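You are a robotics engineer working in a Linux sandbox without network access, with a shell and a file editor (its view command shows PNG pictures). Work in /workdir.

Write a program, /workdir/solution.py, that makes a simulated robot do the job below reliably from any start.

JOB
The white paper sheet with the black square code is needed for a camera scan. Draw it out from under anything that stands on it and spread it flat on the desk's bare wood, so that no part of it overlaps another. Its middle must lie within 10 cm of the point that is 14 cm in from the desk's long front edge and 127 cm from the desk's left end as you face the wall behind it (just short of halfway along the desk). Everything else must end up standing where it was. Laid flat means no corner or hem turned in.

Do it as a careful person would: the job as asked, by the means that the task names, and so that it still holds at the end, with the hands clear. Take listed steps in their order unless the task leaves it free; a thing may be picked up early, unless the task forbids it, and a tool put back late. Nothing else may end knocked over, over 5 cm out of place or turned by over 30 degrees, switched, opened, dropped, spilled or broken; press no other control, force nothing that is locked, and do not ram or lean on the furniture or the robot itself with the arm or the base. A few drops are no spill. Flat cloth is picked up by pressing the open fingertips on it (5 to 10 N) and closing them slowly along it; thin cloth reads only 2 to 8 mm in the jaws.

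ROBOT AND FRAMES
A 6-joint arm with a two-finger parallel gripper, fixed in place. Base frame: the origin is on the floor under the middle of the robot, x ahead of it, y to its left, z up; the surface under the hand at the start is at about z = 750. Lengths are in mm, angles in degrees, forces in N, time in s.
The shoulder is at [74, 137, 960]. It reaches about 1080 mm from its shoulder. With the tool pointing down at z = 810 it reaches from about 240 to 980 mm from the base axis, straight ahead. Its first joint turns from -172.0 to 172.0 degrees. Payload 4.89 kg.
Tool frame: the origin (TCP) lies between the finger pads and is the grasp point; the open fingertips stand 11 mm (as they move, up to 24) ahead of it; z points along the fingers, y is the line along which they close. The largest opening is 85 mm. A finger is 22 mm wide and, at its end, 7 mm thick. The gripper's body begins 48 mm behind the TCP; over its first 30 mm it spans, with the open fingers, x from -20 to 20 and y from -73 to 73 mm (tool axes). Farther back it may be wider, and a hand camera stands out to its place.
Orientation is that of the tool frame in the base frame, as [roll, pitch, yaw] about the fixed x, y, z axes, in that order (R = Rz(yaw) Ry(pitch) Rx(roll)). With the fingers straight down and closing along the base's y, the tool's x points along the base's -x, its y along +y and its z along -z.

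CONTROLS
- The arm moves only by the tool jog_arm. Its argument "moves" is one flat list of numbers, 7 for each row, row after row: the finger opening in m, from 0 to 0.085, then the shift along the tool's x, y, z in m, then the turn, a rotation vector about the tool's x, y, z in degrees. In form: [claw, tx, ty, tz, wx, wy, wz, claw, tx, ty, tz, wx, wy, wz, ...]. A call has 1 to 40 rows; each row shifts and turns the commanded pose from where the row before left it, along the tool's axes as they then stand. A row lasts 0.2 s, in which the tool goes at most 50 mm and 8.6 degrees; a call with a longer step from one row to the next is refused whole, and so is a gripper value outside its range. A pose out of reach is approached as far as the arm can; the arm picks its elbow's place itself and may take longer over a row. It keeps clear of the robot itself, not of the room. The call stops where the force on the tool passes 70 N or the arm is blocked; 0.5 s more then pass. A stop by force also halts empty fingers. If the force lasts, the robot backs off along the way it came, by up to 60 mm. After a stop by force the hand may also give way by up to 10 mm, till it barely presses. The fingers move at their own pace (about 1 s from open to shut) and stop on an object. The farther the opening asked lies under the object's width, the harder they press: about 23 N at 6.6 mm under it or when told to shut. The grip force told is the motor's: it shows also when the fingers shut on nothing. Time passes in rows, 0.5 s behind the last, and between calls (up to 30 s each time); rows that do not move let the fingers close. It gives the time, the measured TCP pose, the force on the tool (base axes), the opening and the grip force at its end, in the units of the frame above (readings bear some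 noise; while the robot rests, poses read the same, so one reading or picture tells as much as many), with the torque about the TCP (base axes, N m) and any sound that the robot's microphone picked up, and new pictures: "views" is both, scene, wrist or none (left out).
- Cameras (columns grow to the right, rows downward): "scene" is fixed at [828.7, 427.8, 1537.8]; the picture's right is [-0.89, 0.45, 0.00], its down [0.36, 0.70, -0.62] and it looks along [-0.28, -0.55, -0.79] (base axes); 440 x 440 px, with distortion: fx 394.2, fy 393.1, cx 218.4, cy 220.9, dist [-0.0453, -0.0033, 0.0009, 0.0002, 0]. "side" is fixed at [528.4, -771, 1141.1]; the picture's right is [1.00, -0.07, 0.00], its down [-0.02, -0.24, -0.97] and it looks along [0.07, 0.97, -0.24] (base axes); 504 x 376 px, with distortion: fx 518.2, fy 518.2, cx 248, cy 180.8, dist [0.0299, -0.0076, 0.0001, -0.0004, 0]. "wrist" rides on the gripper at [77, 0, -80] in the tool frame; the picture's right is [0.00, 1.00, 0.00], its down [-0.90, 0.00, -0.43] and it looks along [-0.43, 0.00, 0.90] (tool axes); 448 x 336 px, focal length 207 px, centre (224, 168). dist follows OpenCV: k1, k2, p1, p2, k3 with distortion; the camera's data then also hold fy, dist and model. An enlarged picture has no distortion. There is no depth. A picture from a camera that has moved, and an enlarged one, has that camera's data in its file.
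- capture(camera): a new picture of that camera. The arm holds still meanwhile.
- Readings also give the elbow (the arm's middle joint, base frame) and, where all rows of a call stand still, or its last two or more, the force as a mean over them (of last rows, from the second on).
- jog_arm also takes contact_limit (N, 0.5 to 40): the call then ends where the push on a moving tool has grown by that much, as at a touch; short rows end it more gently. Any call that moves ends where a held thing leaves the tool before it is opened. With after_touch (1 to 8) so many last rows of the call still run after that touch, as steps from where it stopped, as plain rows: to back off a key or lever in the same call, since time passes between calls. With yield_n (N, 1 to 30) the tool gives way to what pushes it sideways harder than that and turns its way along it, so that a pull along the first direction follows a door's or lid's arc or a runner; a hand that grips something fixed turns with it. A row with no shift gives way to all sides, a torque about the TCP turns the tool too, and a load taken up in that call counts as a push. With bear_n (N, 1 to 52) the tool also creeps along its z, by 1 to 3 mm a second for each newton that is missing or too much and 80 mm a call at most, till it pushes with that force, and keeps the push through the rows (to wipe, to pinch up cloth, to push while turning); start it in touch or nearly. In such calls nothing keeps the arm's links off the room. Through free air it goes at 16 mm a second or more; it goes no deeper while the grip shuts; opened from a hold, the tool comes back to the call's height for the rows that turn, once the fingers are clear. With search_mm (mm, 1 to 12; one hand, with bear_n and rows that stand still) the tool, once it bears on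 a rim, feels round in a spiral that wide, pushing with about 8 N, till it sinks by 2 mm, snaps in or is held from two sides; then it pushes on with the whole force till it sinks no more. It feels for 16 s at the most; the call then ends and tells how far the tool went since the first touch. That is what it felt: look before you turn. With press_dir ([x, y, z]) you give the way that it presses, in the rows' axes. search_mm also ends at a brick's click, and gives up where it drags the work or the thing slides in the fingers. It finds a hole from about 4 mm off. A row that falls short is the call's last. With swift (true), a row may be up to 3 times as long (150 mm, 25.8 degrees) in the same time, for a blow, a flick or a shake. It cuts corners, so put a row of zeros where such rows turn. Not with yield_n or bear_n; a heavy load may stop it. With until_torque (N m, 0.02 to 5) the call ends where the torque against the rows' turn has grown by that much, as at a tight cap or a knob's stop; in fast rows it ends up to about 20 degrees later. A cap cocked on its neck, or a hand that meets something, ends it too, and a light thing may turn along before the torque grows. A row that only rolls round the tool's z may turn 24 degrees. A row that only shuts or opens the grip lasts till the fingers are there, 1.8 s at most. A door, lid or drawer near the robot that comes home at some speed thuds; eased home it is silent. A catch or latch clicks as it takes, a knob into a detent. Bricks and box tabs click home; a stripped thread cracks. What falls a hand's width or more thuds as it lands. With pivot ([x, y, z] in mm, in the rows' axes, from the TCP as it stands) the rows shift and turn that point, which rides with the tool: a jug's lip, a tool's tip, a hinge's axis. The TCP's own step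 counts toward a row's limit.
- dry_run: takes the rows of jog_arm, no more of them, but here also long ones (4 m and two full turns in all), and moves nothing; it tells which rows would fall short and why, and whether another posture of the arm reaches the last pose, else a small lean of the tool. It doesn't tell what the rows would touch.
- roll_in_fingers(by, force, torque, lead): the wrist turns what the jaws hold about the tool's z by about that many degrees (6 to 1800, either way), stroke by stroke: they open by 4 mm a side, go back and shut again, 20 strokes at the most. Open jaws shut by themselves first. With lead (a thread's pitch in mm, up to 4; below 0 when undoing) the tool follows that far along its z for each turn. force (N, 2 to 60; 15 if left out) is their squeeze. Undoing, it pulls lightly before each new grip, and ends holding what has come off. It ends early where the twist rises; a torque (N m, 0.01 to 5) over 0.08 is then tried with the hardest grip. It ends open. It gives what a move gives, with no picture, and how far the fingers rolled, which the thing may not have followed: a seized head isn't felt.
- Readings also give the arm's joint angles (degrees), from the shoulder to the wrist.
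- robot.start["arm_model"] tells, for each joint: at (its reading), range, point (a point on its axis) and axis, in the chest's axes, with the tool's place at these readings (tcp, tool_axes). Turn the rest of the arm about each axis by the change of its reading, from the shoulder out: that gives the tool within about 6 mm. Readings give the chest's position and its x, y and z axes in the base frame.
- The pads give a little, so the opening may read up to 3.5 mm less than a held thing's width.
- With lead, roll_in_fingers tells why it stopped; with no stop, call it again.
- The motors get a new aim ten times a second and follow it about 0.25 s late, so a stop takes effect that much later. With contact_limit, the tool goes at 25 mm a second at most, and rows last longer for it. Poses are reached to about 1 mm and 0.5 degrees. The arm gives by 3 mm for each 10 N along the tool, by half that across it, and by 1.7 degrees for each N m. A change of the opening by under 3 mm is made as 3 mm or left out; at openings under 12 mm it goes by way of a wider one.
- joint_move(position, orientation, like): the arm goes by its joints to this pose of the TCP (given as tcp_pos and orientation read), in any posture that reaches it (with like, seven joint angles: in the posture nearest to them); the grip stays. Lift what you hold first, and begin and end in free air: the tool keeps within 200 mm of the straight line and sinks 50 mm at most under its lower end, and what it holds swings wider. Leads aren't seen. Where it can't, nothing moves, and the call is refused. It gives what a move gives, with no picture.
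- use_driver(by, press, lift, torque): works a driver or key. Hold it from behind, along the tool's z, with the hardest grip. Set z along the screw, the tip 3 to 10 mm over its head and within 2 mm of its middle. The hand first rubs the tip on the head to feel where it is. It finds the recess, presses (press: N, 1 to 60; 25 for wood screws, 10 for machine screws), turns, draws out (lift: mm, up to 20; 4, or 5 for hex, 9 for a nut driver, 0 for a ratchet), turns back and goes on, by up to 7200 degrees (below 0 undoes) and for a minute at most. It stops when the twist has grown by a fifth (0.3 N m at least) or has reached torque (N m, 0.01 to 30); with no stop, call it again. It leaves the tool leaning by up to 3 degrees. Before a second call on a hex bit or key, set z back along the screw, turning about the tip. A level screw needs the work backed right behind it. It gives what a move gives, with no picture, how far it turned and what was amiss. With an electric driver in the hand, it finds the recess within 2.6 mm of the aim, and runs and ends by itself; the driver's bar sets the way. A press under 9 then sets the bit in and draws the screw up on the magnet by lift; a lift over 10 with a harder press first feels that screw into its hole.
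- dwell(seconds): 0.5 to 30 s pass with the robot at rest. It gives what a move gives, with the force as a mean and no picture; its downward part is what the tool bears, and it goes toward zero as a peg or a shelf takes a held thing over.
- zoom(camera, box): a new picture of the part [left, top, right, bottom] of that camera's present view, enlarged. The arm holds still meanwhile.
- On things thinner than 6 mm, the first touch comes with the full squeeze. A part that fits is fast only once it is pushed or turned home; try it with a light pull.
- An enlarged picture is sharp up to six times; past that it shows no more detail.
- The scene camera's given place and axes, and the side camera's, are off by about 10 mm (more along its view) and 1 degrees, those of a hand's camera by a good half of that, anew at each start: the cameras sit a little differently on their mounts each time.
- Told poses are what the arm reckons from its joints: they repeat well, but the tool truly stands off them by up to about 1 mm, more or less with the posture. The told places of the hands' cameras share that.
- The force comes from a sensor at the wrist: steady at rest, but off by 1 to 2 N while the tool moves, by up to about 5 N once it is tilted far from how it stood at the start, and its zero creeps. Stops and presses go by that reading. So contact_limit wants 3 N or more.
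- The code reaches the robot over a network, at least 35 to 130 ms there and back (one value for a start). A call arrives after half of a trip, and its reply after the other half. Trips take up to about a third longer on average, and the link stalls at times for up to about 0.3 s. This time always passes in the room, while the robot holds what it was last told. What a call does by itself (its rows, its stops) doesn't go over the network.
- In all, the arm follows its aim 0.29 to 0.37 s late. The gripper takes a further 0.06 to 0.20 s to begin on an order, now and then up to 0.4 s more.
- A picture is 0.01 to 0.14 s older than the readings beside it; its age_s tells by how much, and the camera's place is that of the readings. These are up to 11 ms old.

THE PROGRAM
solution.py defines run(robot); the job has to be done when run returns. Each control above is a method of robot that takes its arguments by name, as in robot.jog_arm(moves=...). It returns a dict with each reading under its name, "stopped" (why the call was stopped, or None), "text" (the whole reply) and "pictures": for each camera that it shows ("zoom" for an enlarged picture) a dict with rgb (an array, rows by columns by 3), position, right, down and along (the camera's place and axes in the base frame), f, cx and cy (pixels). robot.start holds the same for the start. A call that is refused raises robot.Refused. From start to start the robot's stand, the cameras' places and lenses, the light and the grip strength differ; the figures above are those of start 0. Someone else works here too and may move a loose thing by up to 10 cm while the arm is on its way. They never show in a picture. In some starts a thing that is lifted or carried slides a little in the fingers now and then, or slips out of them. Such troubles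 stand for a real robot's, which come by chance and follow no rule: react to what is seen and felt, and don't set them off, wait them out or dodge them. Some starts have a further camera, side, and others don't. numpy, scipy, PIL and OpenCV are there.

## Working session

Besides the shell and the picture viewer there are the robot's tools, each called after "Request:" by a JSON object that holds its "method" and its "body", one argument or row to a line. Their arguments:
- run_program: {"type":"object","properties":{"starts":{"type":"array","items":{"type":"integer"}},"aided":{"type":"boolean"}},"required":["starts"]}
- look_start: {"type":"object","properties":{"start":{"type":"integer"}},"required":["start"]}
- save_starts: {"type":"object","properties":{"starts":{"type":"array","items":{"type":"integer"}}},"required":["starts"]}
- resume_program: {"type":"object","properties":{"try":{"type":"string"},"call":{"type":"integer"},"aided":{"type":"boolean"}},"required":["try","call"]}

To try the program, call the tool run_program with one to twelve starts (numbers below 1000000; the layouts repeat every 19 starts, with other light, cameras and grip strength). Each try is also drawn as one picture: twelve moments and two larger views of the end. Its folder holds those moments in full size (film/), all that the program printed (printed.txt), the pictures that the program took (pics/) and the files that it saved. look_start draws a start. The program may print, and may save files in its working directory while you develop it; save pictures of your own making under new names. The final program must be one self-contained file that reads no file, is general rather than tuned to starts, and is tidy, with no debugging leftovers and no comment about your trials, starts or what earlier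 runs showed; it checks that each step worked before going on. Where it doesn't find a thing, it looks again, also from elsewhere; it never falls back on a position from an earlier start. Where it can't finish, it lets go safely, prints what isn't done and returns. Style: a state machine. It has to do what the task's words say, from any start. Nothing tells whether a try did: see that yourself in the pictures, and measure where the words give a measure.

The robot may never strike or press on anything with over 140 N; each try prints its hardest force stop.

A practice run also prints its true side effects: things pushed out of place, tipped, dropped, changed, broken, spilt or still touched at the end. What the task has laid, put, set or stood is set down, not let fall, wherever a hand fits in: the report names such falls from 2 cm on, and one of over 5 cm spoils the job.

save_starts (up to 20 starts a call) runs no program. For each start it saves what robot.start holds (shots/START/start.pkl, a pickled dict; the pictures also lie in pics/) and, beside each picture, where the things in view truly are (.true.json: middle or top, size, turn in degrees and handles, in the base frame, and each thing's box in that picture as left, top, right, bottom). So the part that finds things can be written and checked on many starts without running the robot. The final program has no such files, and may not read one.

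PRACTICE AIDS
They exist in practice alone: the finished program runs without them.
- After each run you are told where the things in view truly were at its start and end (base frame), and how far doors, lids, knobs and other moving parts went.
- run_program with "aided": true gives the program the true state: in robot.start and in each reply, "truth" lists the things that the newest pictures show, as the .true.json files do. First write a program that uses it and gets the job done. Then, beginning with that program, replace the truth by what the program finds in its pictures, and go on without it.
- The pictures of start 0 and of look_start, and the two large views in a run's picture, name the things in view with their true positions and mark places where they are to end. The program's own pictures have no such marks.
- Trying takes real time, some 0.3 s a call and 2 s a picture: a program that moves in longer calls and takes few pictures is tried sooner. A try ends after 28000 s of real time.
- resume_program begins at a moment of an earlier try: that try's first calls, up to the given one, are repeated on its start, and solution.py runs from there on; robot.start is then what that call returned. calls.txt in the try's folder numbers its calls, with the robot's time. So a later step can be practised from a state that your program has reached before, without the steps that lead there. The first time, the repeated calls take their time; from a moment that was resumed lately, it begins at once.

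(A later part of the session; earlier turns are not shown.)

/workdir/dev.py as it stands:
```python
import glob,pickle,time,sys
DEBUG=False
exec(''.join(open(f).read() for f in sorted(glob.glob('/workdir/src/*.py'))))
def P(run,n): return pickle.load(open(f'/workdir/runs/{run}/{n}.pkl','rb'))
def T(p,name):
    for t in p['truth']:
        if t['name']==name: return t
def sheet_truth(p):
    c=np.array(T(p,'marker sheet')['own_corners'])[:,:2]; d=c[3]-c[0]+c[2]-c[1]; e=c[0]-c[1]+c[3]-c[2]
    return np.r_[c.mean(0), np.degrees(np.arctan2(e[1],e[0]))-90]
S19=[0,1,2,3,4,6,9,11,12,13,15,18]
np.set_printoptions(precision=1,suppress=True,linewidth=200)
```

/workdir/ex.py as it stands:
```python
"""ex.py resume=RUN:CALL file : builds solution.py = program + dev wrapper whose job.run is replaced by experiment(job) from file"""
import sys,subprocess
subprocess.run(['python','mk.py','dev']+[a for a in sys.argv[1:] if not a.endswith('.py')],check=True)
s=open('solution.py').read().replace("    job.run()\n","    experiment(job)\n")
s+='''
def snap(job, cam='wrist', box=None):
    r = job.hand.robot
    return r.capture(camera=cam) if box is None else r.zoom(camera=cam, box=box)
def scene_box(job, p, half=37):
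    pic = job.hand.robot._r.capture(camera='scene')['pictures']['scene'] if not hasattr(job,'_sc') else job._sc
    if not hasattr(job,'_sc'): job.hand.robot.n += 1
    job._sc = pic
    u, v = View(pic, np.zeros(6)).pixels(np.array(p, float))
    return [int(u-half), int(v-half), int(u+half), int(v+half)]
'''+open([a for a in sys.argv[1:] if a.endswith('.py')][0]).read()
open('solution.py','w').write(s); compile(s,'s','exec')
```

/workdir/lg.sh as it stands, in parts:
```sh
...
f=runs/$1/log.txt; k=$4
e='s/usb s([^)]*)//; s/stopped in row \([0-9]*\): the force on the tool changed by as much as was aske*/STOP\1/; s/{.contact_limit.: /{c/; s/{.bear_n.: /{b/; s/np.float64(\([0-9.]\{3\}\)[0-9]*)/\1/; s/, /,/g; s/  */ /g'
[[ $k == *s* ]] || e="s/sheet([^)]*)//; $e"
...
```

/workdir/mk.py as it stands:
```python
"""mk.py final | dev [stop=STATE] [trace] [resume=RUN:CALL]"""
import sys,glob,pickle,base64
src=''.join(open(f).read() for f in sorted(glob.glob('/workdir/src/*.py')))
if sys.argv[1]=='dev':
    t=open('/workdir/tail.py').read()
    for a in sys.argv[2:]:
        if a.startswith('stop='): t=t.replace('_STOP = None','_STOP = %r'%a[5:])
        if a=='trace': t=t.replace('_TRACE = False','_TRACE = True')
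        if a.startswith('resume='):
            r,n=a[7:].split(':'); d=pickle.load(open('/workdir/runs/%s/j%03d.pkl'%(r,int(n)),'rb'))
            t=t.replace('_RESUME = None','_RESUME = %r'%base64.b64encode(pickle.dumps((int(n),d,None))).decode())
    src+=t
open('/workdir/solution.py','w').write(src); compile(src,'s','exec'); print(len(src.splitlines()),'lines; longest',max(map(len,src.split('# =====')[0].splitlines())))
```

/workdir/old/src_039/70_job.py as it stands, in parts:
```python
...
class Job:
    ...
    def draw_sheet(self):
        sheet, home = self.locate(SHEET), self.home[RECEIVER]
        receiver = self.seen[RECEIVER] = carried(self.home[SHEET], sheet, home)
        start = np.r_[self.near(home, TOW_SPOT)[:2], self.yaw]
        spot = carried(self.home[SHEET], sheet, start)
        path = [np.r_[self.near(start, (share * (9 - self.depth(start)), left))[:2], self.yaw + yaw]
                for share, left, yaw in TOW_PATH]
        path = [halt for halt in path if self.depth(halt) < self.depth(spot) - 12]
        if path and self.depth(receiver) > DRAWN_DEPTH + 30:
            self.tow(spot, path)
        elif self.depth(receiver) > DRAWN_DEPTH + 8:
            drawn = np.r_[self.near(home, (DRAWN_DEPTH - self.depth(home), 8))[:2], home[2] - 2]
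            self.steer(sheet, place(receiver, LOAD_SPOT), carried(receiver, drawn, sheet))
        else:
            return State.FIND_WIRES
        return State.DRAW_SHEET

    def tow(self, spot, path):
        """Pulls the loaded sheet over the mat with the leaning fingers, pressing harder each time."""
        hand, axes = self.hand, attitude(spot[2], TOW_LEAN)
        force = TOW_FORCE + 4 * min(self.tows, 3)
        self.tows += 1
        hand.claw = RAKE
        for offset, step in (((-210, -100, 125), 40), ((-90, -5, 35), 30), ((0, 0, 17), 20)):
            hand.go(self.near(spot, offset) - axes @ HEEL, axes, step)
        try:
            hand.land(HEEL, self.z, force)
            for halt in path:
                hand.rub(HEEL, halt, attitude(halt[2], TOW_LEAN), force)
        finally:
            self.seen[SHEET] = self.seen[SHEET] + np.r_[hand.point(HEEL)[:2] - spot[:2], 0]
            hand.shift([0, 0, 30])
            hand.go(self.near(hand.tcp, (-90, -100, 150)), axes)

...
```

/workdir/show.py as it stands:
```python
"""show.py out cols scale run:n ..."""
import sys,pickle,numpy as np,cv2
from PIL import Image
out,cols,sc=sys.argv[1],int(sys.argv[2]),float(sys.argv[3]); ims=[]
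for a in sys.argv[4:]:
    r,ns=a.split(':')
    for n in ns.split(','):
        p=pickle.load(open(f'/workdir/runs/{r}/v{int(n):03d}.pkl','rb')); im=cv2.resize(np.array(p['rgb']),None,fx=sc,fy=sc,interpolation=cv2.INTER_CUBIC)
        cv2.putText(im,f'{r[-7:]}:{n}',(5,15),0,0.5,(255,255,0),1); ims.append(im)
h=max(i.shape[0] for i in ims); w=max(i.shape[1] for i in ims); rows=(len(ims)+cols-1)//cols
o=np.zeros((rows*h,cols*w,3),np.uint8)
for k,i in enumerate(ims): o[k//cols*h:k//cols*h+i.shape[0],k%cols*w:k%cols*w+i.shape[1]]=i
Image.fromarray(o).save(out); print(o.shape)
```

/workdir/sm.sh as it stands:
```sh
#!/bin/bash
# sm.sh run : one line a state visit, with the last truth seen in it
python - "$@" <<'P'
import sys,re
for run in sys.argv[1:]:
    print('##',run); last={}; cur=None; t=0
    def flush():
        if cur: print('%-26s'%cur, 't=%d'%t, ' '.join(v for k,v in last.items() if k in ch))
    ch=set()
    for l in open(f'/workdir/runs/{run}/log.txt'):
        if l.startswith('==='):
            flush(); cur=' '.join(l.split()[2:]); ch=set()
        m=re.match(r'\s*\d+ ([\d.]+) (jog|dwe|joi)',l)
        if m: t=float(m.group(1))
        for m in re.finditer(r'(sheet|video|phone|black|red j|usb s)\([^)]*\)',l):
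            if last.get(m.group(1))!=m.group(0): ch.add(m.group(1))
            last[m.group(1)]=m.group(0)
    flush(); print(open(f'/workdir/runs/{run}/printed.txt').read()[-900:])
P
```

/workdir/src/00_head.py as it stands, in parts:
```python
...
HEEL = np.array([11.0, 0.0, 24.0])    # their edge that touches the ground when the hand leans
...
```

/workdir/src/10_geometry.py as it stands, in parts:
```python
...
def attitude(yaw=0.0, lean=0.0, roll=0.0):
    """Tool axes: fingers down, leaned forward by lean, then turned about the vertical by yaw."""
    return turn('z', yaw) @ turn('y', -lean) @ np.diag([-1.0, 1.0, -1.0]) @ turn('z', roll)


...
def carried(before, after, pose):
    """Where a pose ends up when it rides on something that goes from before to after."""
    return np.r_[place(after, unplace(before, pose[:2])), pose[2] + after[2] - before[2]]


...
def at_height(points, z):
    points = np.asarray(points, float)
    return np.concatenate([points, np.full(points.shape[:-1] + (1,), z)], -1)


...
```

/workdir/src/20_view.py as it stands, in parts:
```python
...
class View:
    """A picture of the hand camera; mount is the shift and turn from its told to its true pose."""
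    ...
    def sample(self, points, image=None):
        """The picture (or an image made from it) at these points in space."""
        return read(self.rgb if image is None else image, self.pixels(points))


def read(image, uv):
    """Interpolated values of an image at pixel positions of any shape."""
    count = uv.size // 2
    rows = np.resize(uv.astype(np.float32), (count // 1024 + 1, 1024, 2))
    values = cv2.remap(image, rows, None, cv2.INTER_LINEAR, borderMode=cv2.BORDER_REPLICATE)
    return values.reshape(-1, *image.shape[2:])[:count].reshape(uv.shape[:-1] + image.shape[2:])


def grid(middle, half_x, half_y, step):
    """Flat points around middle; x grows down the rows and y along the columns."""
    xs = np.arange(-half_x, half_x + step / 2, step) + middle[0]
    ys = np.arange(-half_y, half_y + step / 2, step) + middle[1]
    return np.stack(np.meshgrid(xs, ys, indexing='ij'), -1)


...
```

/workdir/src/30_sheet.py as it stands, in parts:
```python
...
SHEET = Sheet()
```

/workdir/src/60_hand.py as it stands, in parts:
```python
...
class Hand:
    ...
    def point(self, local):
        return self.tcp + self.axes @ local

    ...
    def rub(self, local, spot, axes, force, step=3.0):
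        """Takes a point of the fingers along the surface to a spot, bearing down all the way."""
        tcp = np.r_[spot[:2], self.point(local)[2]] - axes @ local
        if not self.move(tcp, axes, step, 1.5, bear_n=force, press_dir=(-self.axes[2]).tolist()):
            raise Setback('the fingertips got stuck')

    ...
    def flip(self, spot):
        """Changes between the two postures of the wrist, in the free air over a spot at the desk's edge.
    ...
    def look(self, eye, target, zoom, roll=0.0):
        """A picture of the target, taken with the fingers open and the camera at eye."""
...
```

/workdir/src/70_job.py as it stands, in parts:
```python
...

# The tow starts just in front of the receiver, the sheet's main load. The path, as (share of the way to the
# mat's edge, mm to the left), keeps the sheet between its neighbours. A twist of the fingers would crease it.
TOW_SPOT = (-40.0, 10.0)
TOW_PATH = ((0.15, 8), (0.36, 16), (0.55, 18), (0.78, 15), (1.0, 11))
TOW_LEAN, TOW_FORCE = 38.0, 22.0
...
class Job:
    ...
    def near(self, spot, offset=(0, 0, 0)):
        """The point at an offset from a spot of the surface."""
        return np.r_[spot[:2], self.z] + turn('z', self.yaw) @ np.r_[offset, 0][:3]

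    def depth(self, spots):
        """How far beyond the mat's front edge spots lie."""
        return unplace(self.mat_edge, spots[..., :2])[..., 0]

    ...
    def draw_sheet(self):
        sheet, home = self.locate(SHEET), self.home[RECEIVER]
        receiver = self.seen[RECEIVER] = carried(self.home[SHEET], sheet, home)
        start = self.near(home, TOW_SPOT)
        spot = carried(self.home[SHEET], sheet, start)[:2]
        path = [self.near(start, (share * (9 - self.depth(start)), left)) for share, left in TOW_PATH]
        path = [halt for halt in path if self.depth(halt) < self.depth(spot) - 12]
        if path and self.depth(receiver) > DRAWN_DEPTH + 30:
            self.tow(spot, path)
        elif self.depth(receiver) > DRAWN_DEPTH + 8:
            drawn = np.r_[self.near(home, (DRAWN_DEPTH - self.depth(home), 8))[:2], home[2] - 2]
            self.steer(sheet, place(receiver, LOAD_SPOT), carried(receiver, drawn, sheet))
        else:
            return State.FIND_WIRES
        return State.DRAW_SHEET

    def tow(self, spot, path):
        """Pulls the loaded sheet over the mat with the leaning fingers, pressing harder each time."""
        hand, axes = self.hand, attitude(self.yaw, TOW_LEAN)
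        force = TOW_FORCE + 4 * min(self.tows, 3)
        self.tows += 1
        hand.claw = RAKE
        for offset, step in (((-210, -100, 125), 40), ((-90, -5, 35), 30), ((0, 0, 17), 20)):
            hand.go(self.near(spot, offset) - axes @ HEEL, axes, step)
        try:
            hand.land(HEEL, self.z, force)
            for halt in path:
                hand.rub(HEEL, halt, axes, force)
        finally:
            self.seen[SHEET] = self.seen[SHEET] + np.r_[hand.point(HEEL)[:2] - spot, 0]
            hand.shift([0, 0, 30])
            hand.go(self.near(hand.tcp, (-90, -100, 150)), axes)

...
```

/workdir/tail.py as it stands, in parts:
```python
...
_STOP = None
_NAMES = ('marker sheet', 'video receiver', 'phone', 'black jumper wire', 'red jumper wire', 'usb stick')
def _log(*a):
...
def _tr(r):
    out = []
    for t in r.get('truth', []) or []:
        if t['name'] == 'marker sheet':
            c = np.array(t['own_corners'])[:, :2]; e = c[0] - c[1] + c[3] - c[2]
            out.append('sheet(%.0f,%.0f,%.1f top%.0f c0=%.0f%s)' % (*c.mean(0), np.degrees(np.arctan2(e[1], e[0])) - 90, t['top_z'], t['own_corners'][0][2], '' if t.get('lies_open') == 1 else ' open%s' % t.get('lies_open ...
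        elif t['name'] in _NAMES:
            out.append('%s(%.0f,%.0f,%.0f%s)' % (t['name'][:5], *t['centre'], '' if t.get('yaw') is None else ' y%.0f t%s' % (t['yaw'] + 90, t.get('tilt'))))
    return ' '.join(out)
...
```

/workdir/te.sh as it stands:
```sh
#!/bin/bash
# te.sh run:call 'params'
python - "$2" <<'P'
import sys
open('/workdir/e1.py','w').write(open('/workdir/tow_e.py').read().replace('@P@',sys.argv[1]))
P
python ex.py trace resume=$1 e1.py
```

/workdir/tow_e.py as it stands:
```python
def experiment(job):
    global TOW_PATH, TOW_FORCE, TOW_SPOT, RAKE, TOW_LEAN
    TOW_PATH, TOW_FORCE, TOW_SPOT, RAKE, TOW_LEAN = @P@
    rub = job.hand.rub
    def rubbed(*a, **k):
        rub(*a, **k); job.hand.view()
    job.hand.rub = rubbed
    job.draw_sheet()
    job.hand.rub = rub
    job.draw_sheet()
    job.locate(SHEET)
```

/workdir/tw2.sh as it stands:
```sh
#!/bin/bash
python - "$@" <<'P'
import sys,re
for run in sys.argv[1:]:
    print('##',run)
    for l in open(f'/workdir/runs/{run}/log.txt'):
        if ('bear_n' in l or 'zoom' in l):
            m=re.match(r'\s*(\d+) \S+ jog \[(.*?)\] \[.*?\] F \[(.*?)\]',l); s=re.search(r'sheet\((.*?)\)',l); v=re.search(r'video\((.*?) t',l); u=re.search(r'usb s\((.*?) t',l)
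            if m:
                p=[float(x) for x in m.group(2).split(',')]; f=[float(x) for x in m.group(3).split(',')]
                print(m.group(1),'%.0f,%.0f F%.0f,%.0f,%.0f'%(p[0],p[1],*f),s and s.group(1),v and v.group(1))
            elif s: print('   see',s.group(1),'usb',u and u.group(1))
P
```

```bash
cd /workdir; cat > e1.py <<'E'
def experiment(job):
    hand = job.hand
    job.flip(False)
    t = np.array([1025., 175., 753.])
    for eye in ((760, 20, 1050), (800, 40, 1070), (740, -60, 1000)):
        hand.look(np.array(eye, float), t, 5)
    snap(job, 'scene', scene_box(job, t, 30))
E
python ex.py resume=041_start0:$(grep -m1 'DRAW_SHEET' runs/041_start0/log.txt | grep -o 'call [0-9]*' | cut -d' ' -f2 || true) e1.py 2>&1 | tail -1; grep 'call.*DRAW_SHEET' runs/041_start0/log.txt
```

```text
subprocess.CalledProcessError: Command '['python', 'mk.py', 'dev', 'resume=041_start0:']' returned non-zero exit status 1.
=== call 64 DRAW_SHEET
=== call 80 DRAW_SHEET
=== call 89 DRAW_SHEET
```

```bash
cd /workdir; python ex.py resume=041_start0:64 e1.py
```

```text
1291 lines; longest 113
```

Request:
{"method": "resume_program", "body": {
  "try": "041_start0",
  "call": 64,
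  "aided": true
}}

```text
start 0: the program crashed; ended at 115 s after 11 calls; force stops 0; side effects: phone was pushed out of place; picture: runs/042_start0/film.png
truly, at the start (base frame, mm): marker sheet middle [917.0, 63.0, 753.0], its own corners [[877.0, 240.0, 753.0], [763.0, -34.0, 753.0], [957.0, -115.0, 753.0], [1071.0, 159.0, 754.0]], 100% lying open; desk front strip top [600.0, -320.0, 750.0], turned -90.0 degrees; lock nut middle [857.0, -106.0, 877.0], turned -90.0 degrees; aisle side propeller middle [851.0, -90.0, 870.0], turned -90.0 degrees; aisle side small motor middle [857.0, -106.0, 857.0], turned to 0.0 degrees (shut 0.0, open 360.0); propeller nut middle [659.0, 397.0, 907.0], turned -90.0 degrees; aisle side heavy motor middle [659.0, 397.0, 860.0], turned to -0.0 degrees (shut 0.0, open 360.0); phone middle [930.0, 24.0, 828.0], turned -93.0 degrees; inner whip aerial middle [962.0, 131.0, 875.0], turned to -0.0 degrees (shut 0.0, open 75.0); outer whip aerial middle [961.0, 207.0, 877.0], turned to -0.0 degrees (shut 0.0, open 75.0); video receiver middle [938.0, 172.0, 793.0], turned -89.0 degrees; usb stick middle [844.0, 294.0, 758.0], turned -4.0 degrees; phone stand middle [965.0, 22.0, 784.0], turned to 44.0 degrees (shut 0.0, open 44.0); propeller nut middle [1035.0, 64.0, 911.0], turned -90.0 degrees; inner heavy motor middle [1035.0, 64.0, 864.0], turned to -0.0 degrees (shut 0.0, open 360.0); cream flight battery middle [984.0, -91.0, 881.0], turned -90.0 degrees
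truly, at the end (base frame, mm): marker sheet middle [917.0, 62.0, 753.0], its own corners [[877.0, 240.0, 753.0], [763.0, -34.0, 753.0], [957.0, -115.0, 753.0], [1071.0, 159.0, 754.0]], 100% lying open; desk front strip top [600.0, -320.0, 750.0], turned -90.0 degrees; lock nut middle [857.0, -106.0, 877.0], turned -90.0 degrees; aisle side propeller middle [851.0, -90.0, 870.0], turned -90.0 degrees; aisle side small motor middle [857.0, -106.0, 857.0], turned to 0.0 degrees (shut 0.0, open 360.0); inner whip aerial middle [962.0, 131.0, 875.0], turned to -0.0 degrees (shut 0.0, open 75.0); receiver power button middle [940.0, 110.0, 825.0], slid to -0.0 (shut 0.0, open 1.0); receiver search button middle [936.0, 110.0, 811.0], slid to -0.0 (shut 0.0, open 1.0); propeller nut middle [1035.0, 64.0, 911.0], turned -90.0 degrees; receiver band button middle [932.0, 110.0, 798.0], slid to -0.0 (shut 0.0, open 1.0); cream flight battery middle [984.0, -91.0, 881.0], turned -90.0 degrees; receiver channel button middle [927.0, 110.0, 784.0], slid to -0.0 (shut 0.0, open 1.0); battery strap middle [1009.0, -134.0, 901.0], turned to -0.0 degrees (shut 0.0, open 150.0); inner heavy motor middle [1035.0, 64.0, 864.0], turned to -0.0 degrees (shut 0.0, open 360.0); receiver record button middle [923.0, 110.0, 771.0], slid to -0.0 (shut 0.0, open 1.0); outer whip aerial middle [961.0, 207.0, 877.0], turned to -0.0 degrees (shut 0.0, open 75.0)
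truly, parts that move: aisle side small motor turns from 0 (shut) to 360 (open) degrees: 0 at the start, 0 to 0 on the way, 0 at the end; aisle side heavy motor turns from 0 (shut) to 360 (open) degrees: -0 at the start, -0 to -0 on the way, -0 at the end; inner whip aerial turns from 0 (shut) to 75 (open) degrees: -0 at the start, -0 to -0 on the way, -0 at the end; outer whip aerial turns from 0 (shut) to 75 (open) degrees: -0 at the start, -0 to -0 on the way, -0 at the end; phone stand turns from 0 (shut) to 44 (open) degrees: 44 at the start, 43.8 to 44 on the way, 43.8 at the end; inner heavy motor turns from 0 (shut) to 360 (open) degrees: -0 at the start, -0 to -0 on the way, -0 at the end; battery strap turns from 0 (shut) to 150 (open) degrees: -0 at the start, -0 to -0 on the way, -0 at the end; outer small motor turns from 0 (shut) to 360 (open) degrees: -0 at the start, -0 to -0 on the way, -0 at the end
Traceback (most recent call last):
  File "solution.py", line 1291, in run
    experiment(job)
    ~~~~~~~~~~^^^^^
  File "solution.py", line 1308, in experiment
    snap(job, 'scene', scene_box(job, t, 30))
    ~~~~^^^^^^^^^^^^^^^^^^^^^^^^^^^^^^^^^^^^^
  File "solution.py", line 1295, in snap
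    return r.capture(camera=cam) if box is None else r.zoom(camera=cam, box=box)
                                                     ~~~~~~^^^^^^^^^^^^^^^^^^^^^
  File "solution.py", line 1241, in call
    r = getattr(s._r, name)(**k); s.n += 1
Refused: 460 is not a number from 0 to 440
```

```bash
cd /workdir; r=$(ls runs | tail -1); python show.py /tmp/a.png 2 1.6 $r:$(ls runs/$r/v*.pkl | grep -o 'v[0-9]*.pkl' | tr -d 'v.pkl' | paste -sd,)
```

```text
(1076, 1434, 3)
```

View /tmp/a.png

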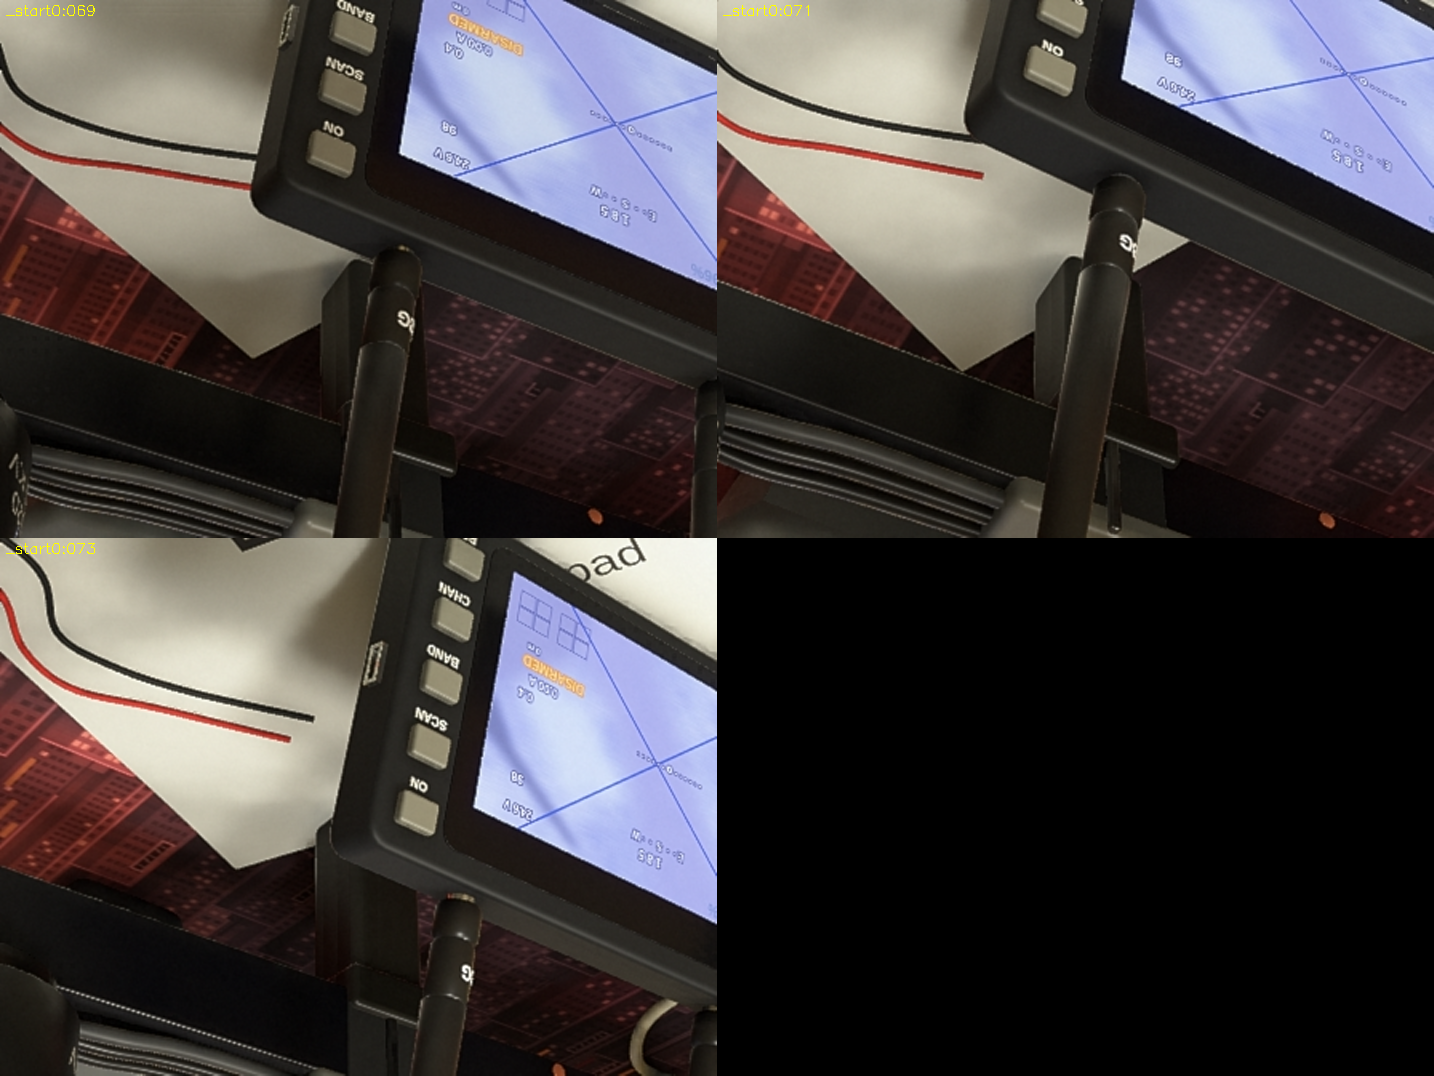

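```bash
cd /workdir; cat > t26.py <<'E'
exec(open('dev.py').read())
from PIL import Image
d=P('041_start0','j064'); ims=[]
for n in (69,71,73):
    v=View(P('042_start0','v%03d'%n),d['mount'])
    g=grid((1030,165),50,50,0.2)[::-1,::-1]
    im=np.clip(v.sample(at_height(g,753.5))**0.8*3.6,0,255).astype(np.uint8)
    for k in range(0,501,50):
        cv2.line(im,(k,0),(k,8),(255,255,0),1); cv2.line(im,(0,k),(8,k),(255,255,0),1)
        cv2.putText(im,'%d'%(215-k/5),(k-10,20),0,0.35,(255,255,0)); cv2.putText(im,'%d'%(1080-k/5),(10,k+4),0,0.35,(255,255,0))
    ims.append(im)
Image.fromarray(np.hstack(ims)).save('/tmp/a.png'); print(d['home'])
E
python t26.py; ./tw2.sh 041_start0 041_start1 041_start3 041_start7 041_start11 | awk '/##/{n=0} {n++} n==1||(/F/&&c++>=0)' | awk '/##/{k=0;print;next} k++<4'
```

```text
{'sheet': array([916.1,  61.9, -22.5]), 'phone': array([928.2,  24.5,  -3.1]), 'receiver': array([938.1, 171.5,   0.9])}
## 041_start0
73 892,183 F1,1,20 917,62,-22.6 top754 c0=753 939,172,793 y1
74 882,186 F20,-4,21 906,65,-23.2 top761 c0=754 929,175,793 y0
75 849,197 F16,-3,20 871,76,-23.9 top761 c0=754 896,185,793 y0
76 829,201 F14,-0,20 853,81,-22.6 top756 c0=753 875,190,793 y1
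## 041_start1
147 893,80 F-3,-1,19 917,-37,-22.6 top754 c0=753 939,72,793 y1
148 881,86 F15,-6,23 904,-34,-23.8 top760 c0=754 928,76,793 y0
149 851,97 F12,-6,21 871,-22,-24.6 top761 c0=756 897,87,793 y-1
150 828,100 F10,-2,22 852,-18,-22.4 top753 c0=753 874,92,793 y1
## 041_start3
92 893,180 F-3,0,20 917,62,-22.6 top754 c0=753 939,172,793 y1
93 882,185 F16,-5,21 904,66,-23.7 top761 c0=755 928,176,793 y0
94 850,197 F13,-5,21 871,78,-24.5 top761 c0=756 896,187,793 y-1
95 828,200 F11,-1,22 853,83,-22.3 top754 c0=754 874,192,793 y1
## 041_start7
92 891,80 F-6,1,20 917,-38,-22.6 top754 c0=753 939,72,793 y1
93 881,85 F14,-5,20 905,-34,-24.0 top760 c0=753 930,76,793 y0
94 850,96 F10,-4,20 873,-22,-24.8 top763 c0=756 899,87,793 y-1
95 829,99 F9,-2,21 854,-18,-23.3 top754 c0=753 877,91,793 y0
## 041_start11
142 893,130 F-4,0,20 918,12,-22.0 top764 c0=753 939,122,793 y1
143 883,135 F19,-6,20 912,14,-23.0 top765 c0=753 934,124,793 y1
144 852,147 F21,-6,20 872,24,-27.7 top766 c0=756 902,132,793 y-4
145 828,152 F16,-3,21 848,30,-27.2 top759 c0=756 879,137,793 y-4
```

View /tmp/a.png

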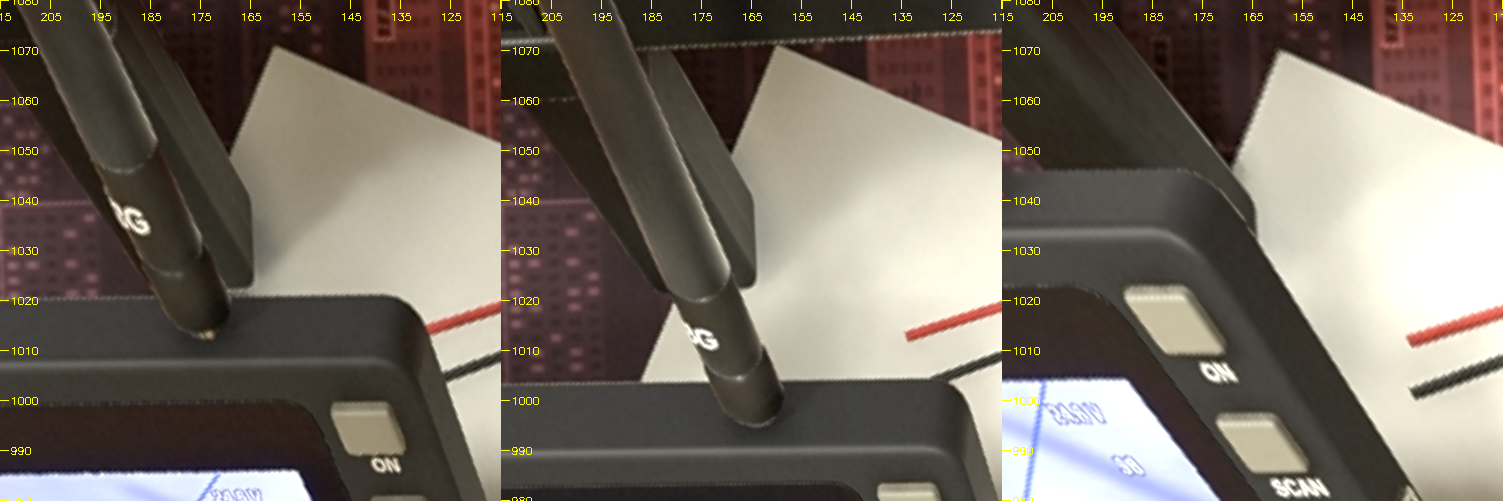

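```bash
cd /workdir; python - <<'E'
def sub(a,b,f='src/70_job.py'):
    s=open(f).read(); assert s.count(a)==1,(f,a,s.count(a)); open(f,'w').write(s.replace(a,b))
sub("""# The tow starts just in front of the receiver, the sheet's main load. The path, as (share of the way to the
# mat's edge, mm to the left), keeps the sheet between its neighbours. A twist of the fingers would crease it.
""","""# The tow starts just in front of the receiver. Its path is given as (share of the way to the mat's edge, mm to
# the left, yaw): straight till the sheet is out from under the big drone's leg, as a twist would crease it
# there, and then turned so that its far corner swings clear of the small drone's foot.
""")
sub("TOW_PATH = ((0.15, 8), (0.36, 16), (0.55, 18), (0.78, 15), (1.0, 11))",
    "TOW_PATH = ((0.2, 2, 0), (0.42, 6, 0), (0.57, 8, 7), (0.8, 8, 7), (1.0, 7, 7))")
sub("""        start = self.near(home, TOW_SPOT)
        spot = carried(self.home[SHEET], sheet, start)[:2]
        path = [self.near(start, (share * (9 - self.depth(start)), left)) for share, left in TOW_PATH]
""","""        start = np.r_[self.near(home, TOW_SPOT)[:2], self.yaw]
        spot = carried(self.home[SHEET], sheet, start)
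        path = [np.r_[self.near(start, (share * (9 - self.depth(start)), left))[:2], self.yaw + yaw]
                for share, left, yaw in TOW_PATH]
""")
sub("hand, axes = self.hand, attitude(self.yaw, TOW_LEAN)","hand, axes = self.hand, attitude(spot[2], TOW_LEAN)")
sub("hand.rub(HEEL, halt, axes, force)","hand.rub(HEEL, halt, attitude(halt[2], TOW_LEAN), force)")
sub("np.r_[hand.point(HEEL)[:2] - spot, 0]","np.r_[hand.point(HEEL)[:2] - spot[:2], 0]")
sub("'usb stick')","'usb stick', 'inner heavy motor', 'aisle side small motor')",'tail.py')
sub("        elif t['name'] in _NAMES:\n","        elif 'motor' in t['name'] and t['name'] in _NAMES:\n            out.append('%s(%.0f,%.0f)' % ('big' if 'heavy' in t['name'] else 'small', *t['centre'][:2]))\n        elif t['name'] in _NAMES:\n",'tail.py')
sub("(sheet|video|phone|black|red j|usb s)","(sheet|video|phone|black|red j|usb s|big|small)",'sm.sh')
sub("e='s/usb s([^)]*)//;","e='s/usb s([^)]*)//; s/big([^)]*)//; s/small([^)]*)//;",'lg.sh')
E
cat >> tow_e.py <<'E'
    job.hand.look(job.near(job.home[SHEET], (-200, 0, 380)), job.near(job.home[SHEET], (0, 80)), 1.0)
E
sed -i "s/'usb',u and u.group(1))/'usb',u and u.group(1),*re.findall(r'(?:big|small)\\\\(.*?\\\\)',l))/" tw2.sh
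P='((0.2,2,0),(0.42,6,0),(0.57,8,7),(0.8,8,7),(1.0,7,7)), 22.0, (-40.0,10.0), 36.0, 38.0'; ./te.sh 041_start5:145 "$P"
```

```text
1295 lines; longest 113
```

Request:
{"method": "resume_program", "body": {
  "try": "041_start5",
  "call": 145,
  "aided": true
}}

```text
start 5: the program ran to its end; ended at 259 s after 35 calls; force stops 0; side effects: phone was pushed out of place; picture: runs/043_start5/film.png
truly, at the start (base frame, mm): marker sheet middle [917.0, 13.0, 753.0], its own corners [[877.0, 190.0, 753.0], [763.0, -84.0, 753.0], [957.0, -165.0, 753.0], [1071.0, 109.0, 754.0]], 100% lying open; desk front strip top [600.0, -370.0, 750.0], turned -90.0 degrees
truly, at the end (base frame, mm): marker sheet middle [783.0, 20.0, 752.0], its own corners [[749.0, 199.0, 752.0], [626.0, -72.0, 750.0], [818.0, -158.0, 753.0], [940.0, 112.0, 753.0]], 100% lying open; desk front strip top [600.0, -370.0, 750.0], turned -90.0 degrees; inner whip aerial middle [831.0, 87.0, 875.0], turned to -0.1 degrees (shut 0.0, open 75.0); outer whip aerial middle [833.0, 164.0, 877.0], turned to -0.1 degrees (shut 0.0, open 75.0); lock nut middle [856.0, -156.0, 877.0], turned -90.0 degrees; video receiver middle [809.0, 129.0, 793.0], turned -91.0 degrees; aisle side propeller middle [850.0, -140.0, 870.0], turned -90.0 degrees; propeller nut middle [1034.0, 14.0, 911.0], turned -90.0 degrees; aisle side small motor middle [856.0, -156.0, 857.0], turned to -0.0 degrees (shut 0.0, open 360.0); receiver stand middle [848.0, 128.0, 770.0], turned to 58.0 degrees (shut 0.0, open 58.0); inner heavy motor middle [1034.0, 14.0, 864.0], turned to 0.0 degrees (shut 0.0, open 360.0); black jumper wire middle [877.0, 30.0, 754.0]; red jumper wire middle [888.0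, 28.0, 754.0]; cream flight battery middle [984.0, -141.0, 881.0], turned -90.0 degrees; battery strap middle [1008.0, -184.0, 901.0], turned to -0.0 degrees (shut 0.0, open 150.0); inner small motor middle [1071.0, -32.0, 857.0], turned to -0.0 degrees (shut 0.0, open 360.0)
truly, parts that move: aisle side small motor turns from 0 (shut) to 360 (open) degrees: 0 at the start, 0 to 0 on the way, -0 at the end; battery strap turns from 0 (shut) to 150 (open) degrees: -0 at the start, -0 to -0 on the way, -0 at the end; phone stand turns from 0 (shut) to 44 (open) degrees: 44 at the start, 43.8 to 44 on the way, 44 at the end; inner whip aerial turns from 0 (shut) to 75 (open) degrees: -0 at the start, -0.1 to -0 on the way, -0.1 at the end; outer small motor turns from 0 (shut) to 360 (open) degrees: -0 at the start, -0 to -0 on the way, -0 at the end; outer whip aerial turns from 0 (shut) to 75 (open) degrees: -0 at the start, -0.1 to -0 on the way, -0.1 at the end; inner heavy motor turns from 0 (shut) to 360 (open) degrees: -0 at the start, -0 to -0 on the way, 0 at the end; aisle side heavy motor turns from 0 (shut) to 360 (open) degrees: -0 at the start, -0 to -0 on the way, 0 at the end
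```

```bash
cd /workdir; ./tw2.sh $(ls runs | tail -1); P='((0.2,2,0),(0.42,6,0),(0.57,8,7),(0.8,8,7),(1.0,7,7)), 22.0, (-40.0,10.0), 36.0, 38.0'; ./te.sh 039_start7:62 "$P"
```

```text
## 043_start5
   see 917,12,-22.6 top754 c0=753 usb None small(857,-156) big(1035,14)
155 892,130 F-5,-0,20 917,12,-22.6 top754 c0=753 939,122,793 y1
156 875,131 F15,-2,22 903,13,-21.9 top761 c0=756 923,124,793 y1
158 843,136 F10,-4,21 869,19,-21.7 top758 c0=753 890,129,793 y2
160 826,137 F10,-2,21 867,24,-14.6 top758 c0=755 873,136,793 y9
162 799,138 F10,-1,21 842,26,-13.8 top756 c0=753 847,137,793 y9
164 777,136 F10,1,20 818,24,-14.4 top754 c0=754 825,135,793 y9
   see 817,24,-13.4 top753 c0=752 usb None small(856,-156)
173 748,52 F-4,0,12 817,24,-13.3 top754 c0=753 821,136,793 y10
174 720,61 F4,-1,12 784,20,-24.3 top754 c0=752 809,129,793 y-1
   see 783,20,-24.4 top754 c0=752 usb None small(856,-156)
   see 783,20,-24.4 top754 c0=752 usb None small(856,-156) big(1034,14)
1295 lines; longest 113
```

Request:
{"method": "resume_program", "body": {
  "try": "039_start7",
  "call": 62,
  "aided": true
}}

```text
start 7: the program ran to its end; ended at 154 s after 35 calls; force stops 0; side effects: phone was pushed out of place; picture: runs/044_start7/film.png
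truly, at the start (base frame, mm): marker sheet middle [917.0, -37.0, 753.0], its own corners [[877.0, 140.0, 753.0], [763.0, -134.0, 753.0], [957.0, -215.0, 753.0], [1071.0, 59.0, 754.0]], 100% lying open; desk front strip top [600.0, -420.0, 750.0], turned -90.0 degrees; propeller nut middle [659.0, 297.0, 907.0], turned -90.0 degrees; aisle side heavy motor middle [659.0, 297.0, 860.0], turned to -0.0 degrees (shut 0.0, open 360.0); usb stick middle [844.0, 194.0, 758.0], turned -4.0 degrees; outer whip aerial middle [961.0, 107.0, 877.0], turned to -0.0 degrees (shut 0.0, open 75.0)
truly, at the end (base frame, mm): marker sheet middle [780.0, -30.0, 752.0], its own corners [[748.0, 149.0, 756.0], [621.0, -119.0, 750.0], [811.0, -209.0, 753.0], [938.0, 59.0, 753.0]], 100% lying open; desk front strip top [600.0, -420.0, 750.0], turned -90.0 degrees; inner whip aerial middle [828.0, 36.0, 875.0], turned to -0.1 degrees (shut 0.0, open 75.0); outer whip aerial middle [831.0, 112.0, 877.0], turned to -0.1 degrees (shut 0.0, open 75.0); lock nut middle [856.0, -206.0, 877.0], turned -90.0 degrees; aisle side propeller middle [850.0, -190.0, 870.0], turned -90.0 degrees; video receiver middle [807.0, 78.0, 793.0], turned -92.0 degrees; propeller nut middle [1034.0, -36.0, 911.0], turned -90.0 degrees; aisle side small motor middle [856.0, -206.0, 857.0], turned to -0.0 degrees (shut 0.0, open 360.0); receiver stand middle [847.0, 77.0, 770.0], turned to 58.0 degrees (shut 0.0, open 58.0); inner heavy motor middle [1034.0, -36.0, 864.0], turned to -0.0 degrees (shut 0.0, open 360.0); black jumper wire middle [875.0, -22.0, 754.0]; red jumper wire middle [885.0, -24.0, 754.0]; cream flight battery middle [983.0, -191.0, 881.0], turned -90.0 degrees; battery strap middle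 [1008.0, -234.0, 901.0], turned to -0.0 degrees (shut 0.0, open 150.0); inner small motor middle [1071.0, -82.0, 857.0], turned to -0.0 degrees (shut 0.0, open 360.0)
truly, parts that move: aisle side heavy motor turns from 0 (shut) to 360 (open) degrees: -0 at the start, -0 to -0 on the way, 0 at the end; outer whip aerial turns from 0 (shut) to 75 (open) degrees: -0 at the start, -0.1 to -0 on the way, -0.1 at the end; phone stand turns from 0 (shut) to 44 (open) degrees: 43.8 at the start, 43.8 to 43.8 on the way, 43.8 at the end; aisle side small motor turns from 0 (shut) to 360 (open) degrees: 0 at the start, 0 to 0 on the way, -0 at the end; battery strap turns from 0 (shut) to 150 (open) degrees: -0 at the start, -0 to -0 on the way, -0 at the end; outer small motor turns from 0 (shut) to 360 (open) degrees: -0 at the start, -0 to -0 on the way, -0 at the end; inner whip aerial turns from 0 (shut) to 75 (open) degrees: -0 at the start, -0.1 to -0 on the way, -0.1 at the end; inner heavy motor turns from 0 (shut) to 360 (open) degrees: -0 at the start, -0 to -0 on the way, -0 at the end
```

```bash
cd /workdir; ./tw2.sh $(ls runs | tail -1)
```

```text
## 044_start7
   see 917,-38,-22.6 top754 c0=753 usb None small(857,-206)
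72 891,80 F-3,2,21 916,-37,-23.3 top765 c0=754 939,72,793 y1
73 875,81 F14,-0,22 904,-38,-21.9 top764 c0=753 924,72,793 y2
75 844,86 F10,-2,21 871,-33,-21.8 top764 c0=753 892,77,793 y2
77 827,87 F9,-2,23 869,-27,-14.6 top764 c0=753 876,85,793 y9
79 801,88 F8,0,21 846,-26,-13.8 top762 c0=753 851,86,793 y9
81 780,86 F10,2,23 825,-27,-13.7 top761 c0=752 830,85,793 y9
   see 823,-26,-12.7 top761 c0=758 usb None small(856,-206)
90 747,9 F-2,-1,12 823,-26,-12.7 top759 c0=755 826,85,793 y10
91 713,22 F5,-1,12 780,-30,-25.2 top757 c0=754 807,78,793 y-2
   see 780,-30,-25.4 top759 c0=756 usb None small(856,-206)
   see 780,-30,-25.4 top759 c0=756 usb None small(856,-206) big(1034,-36)
```

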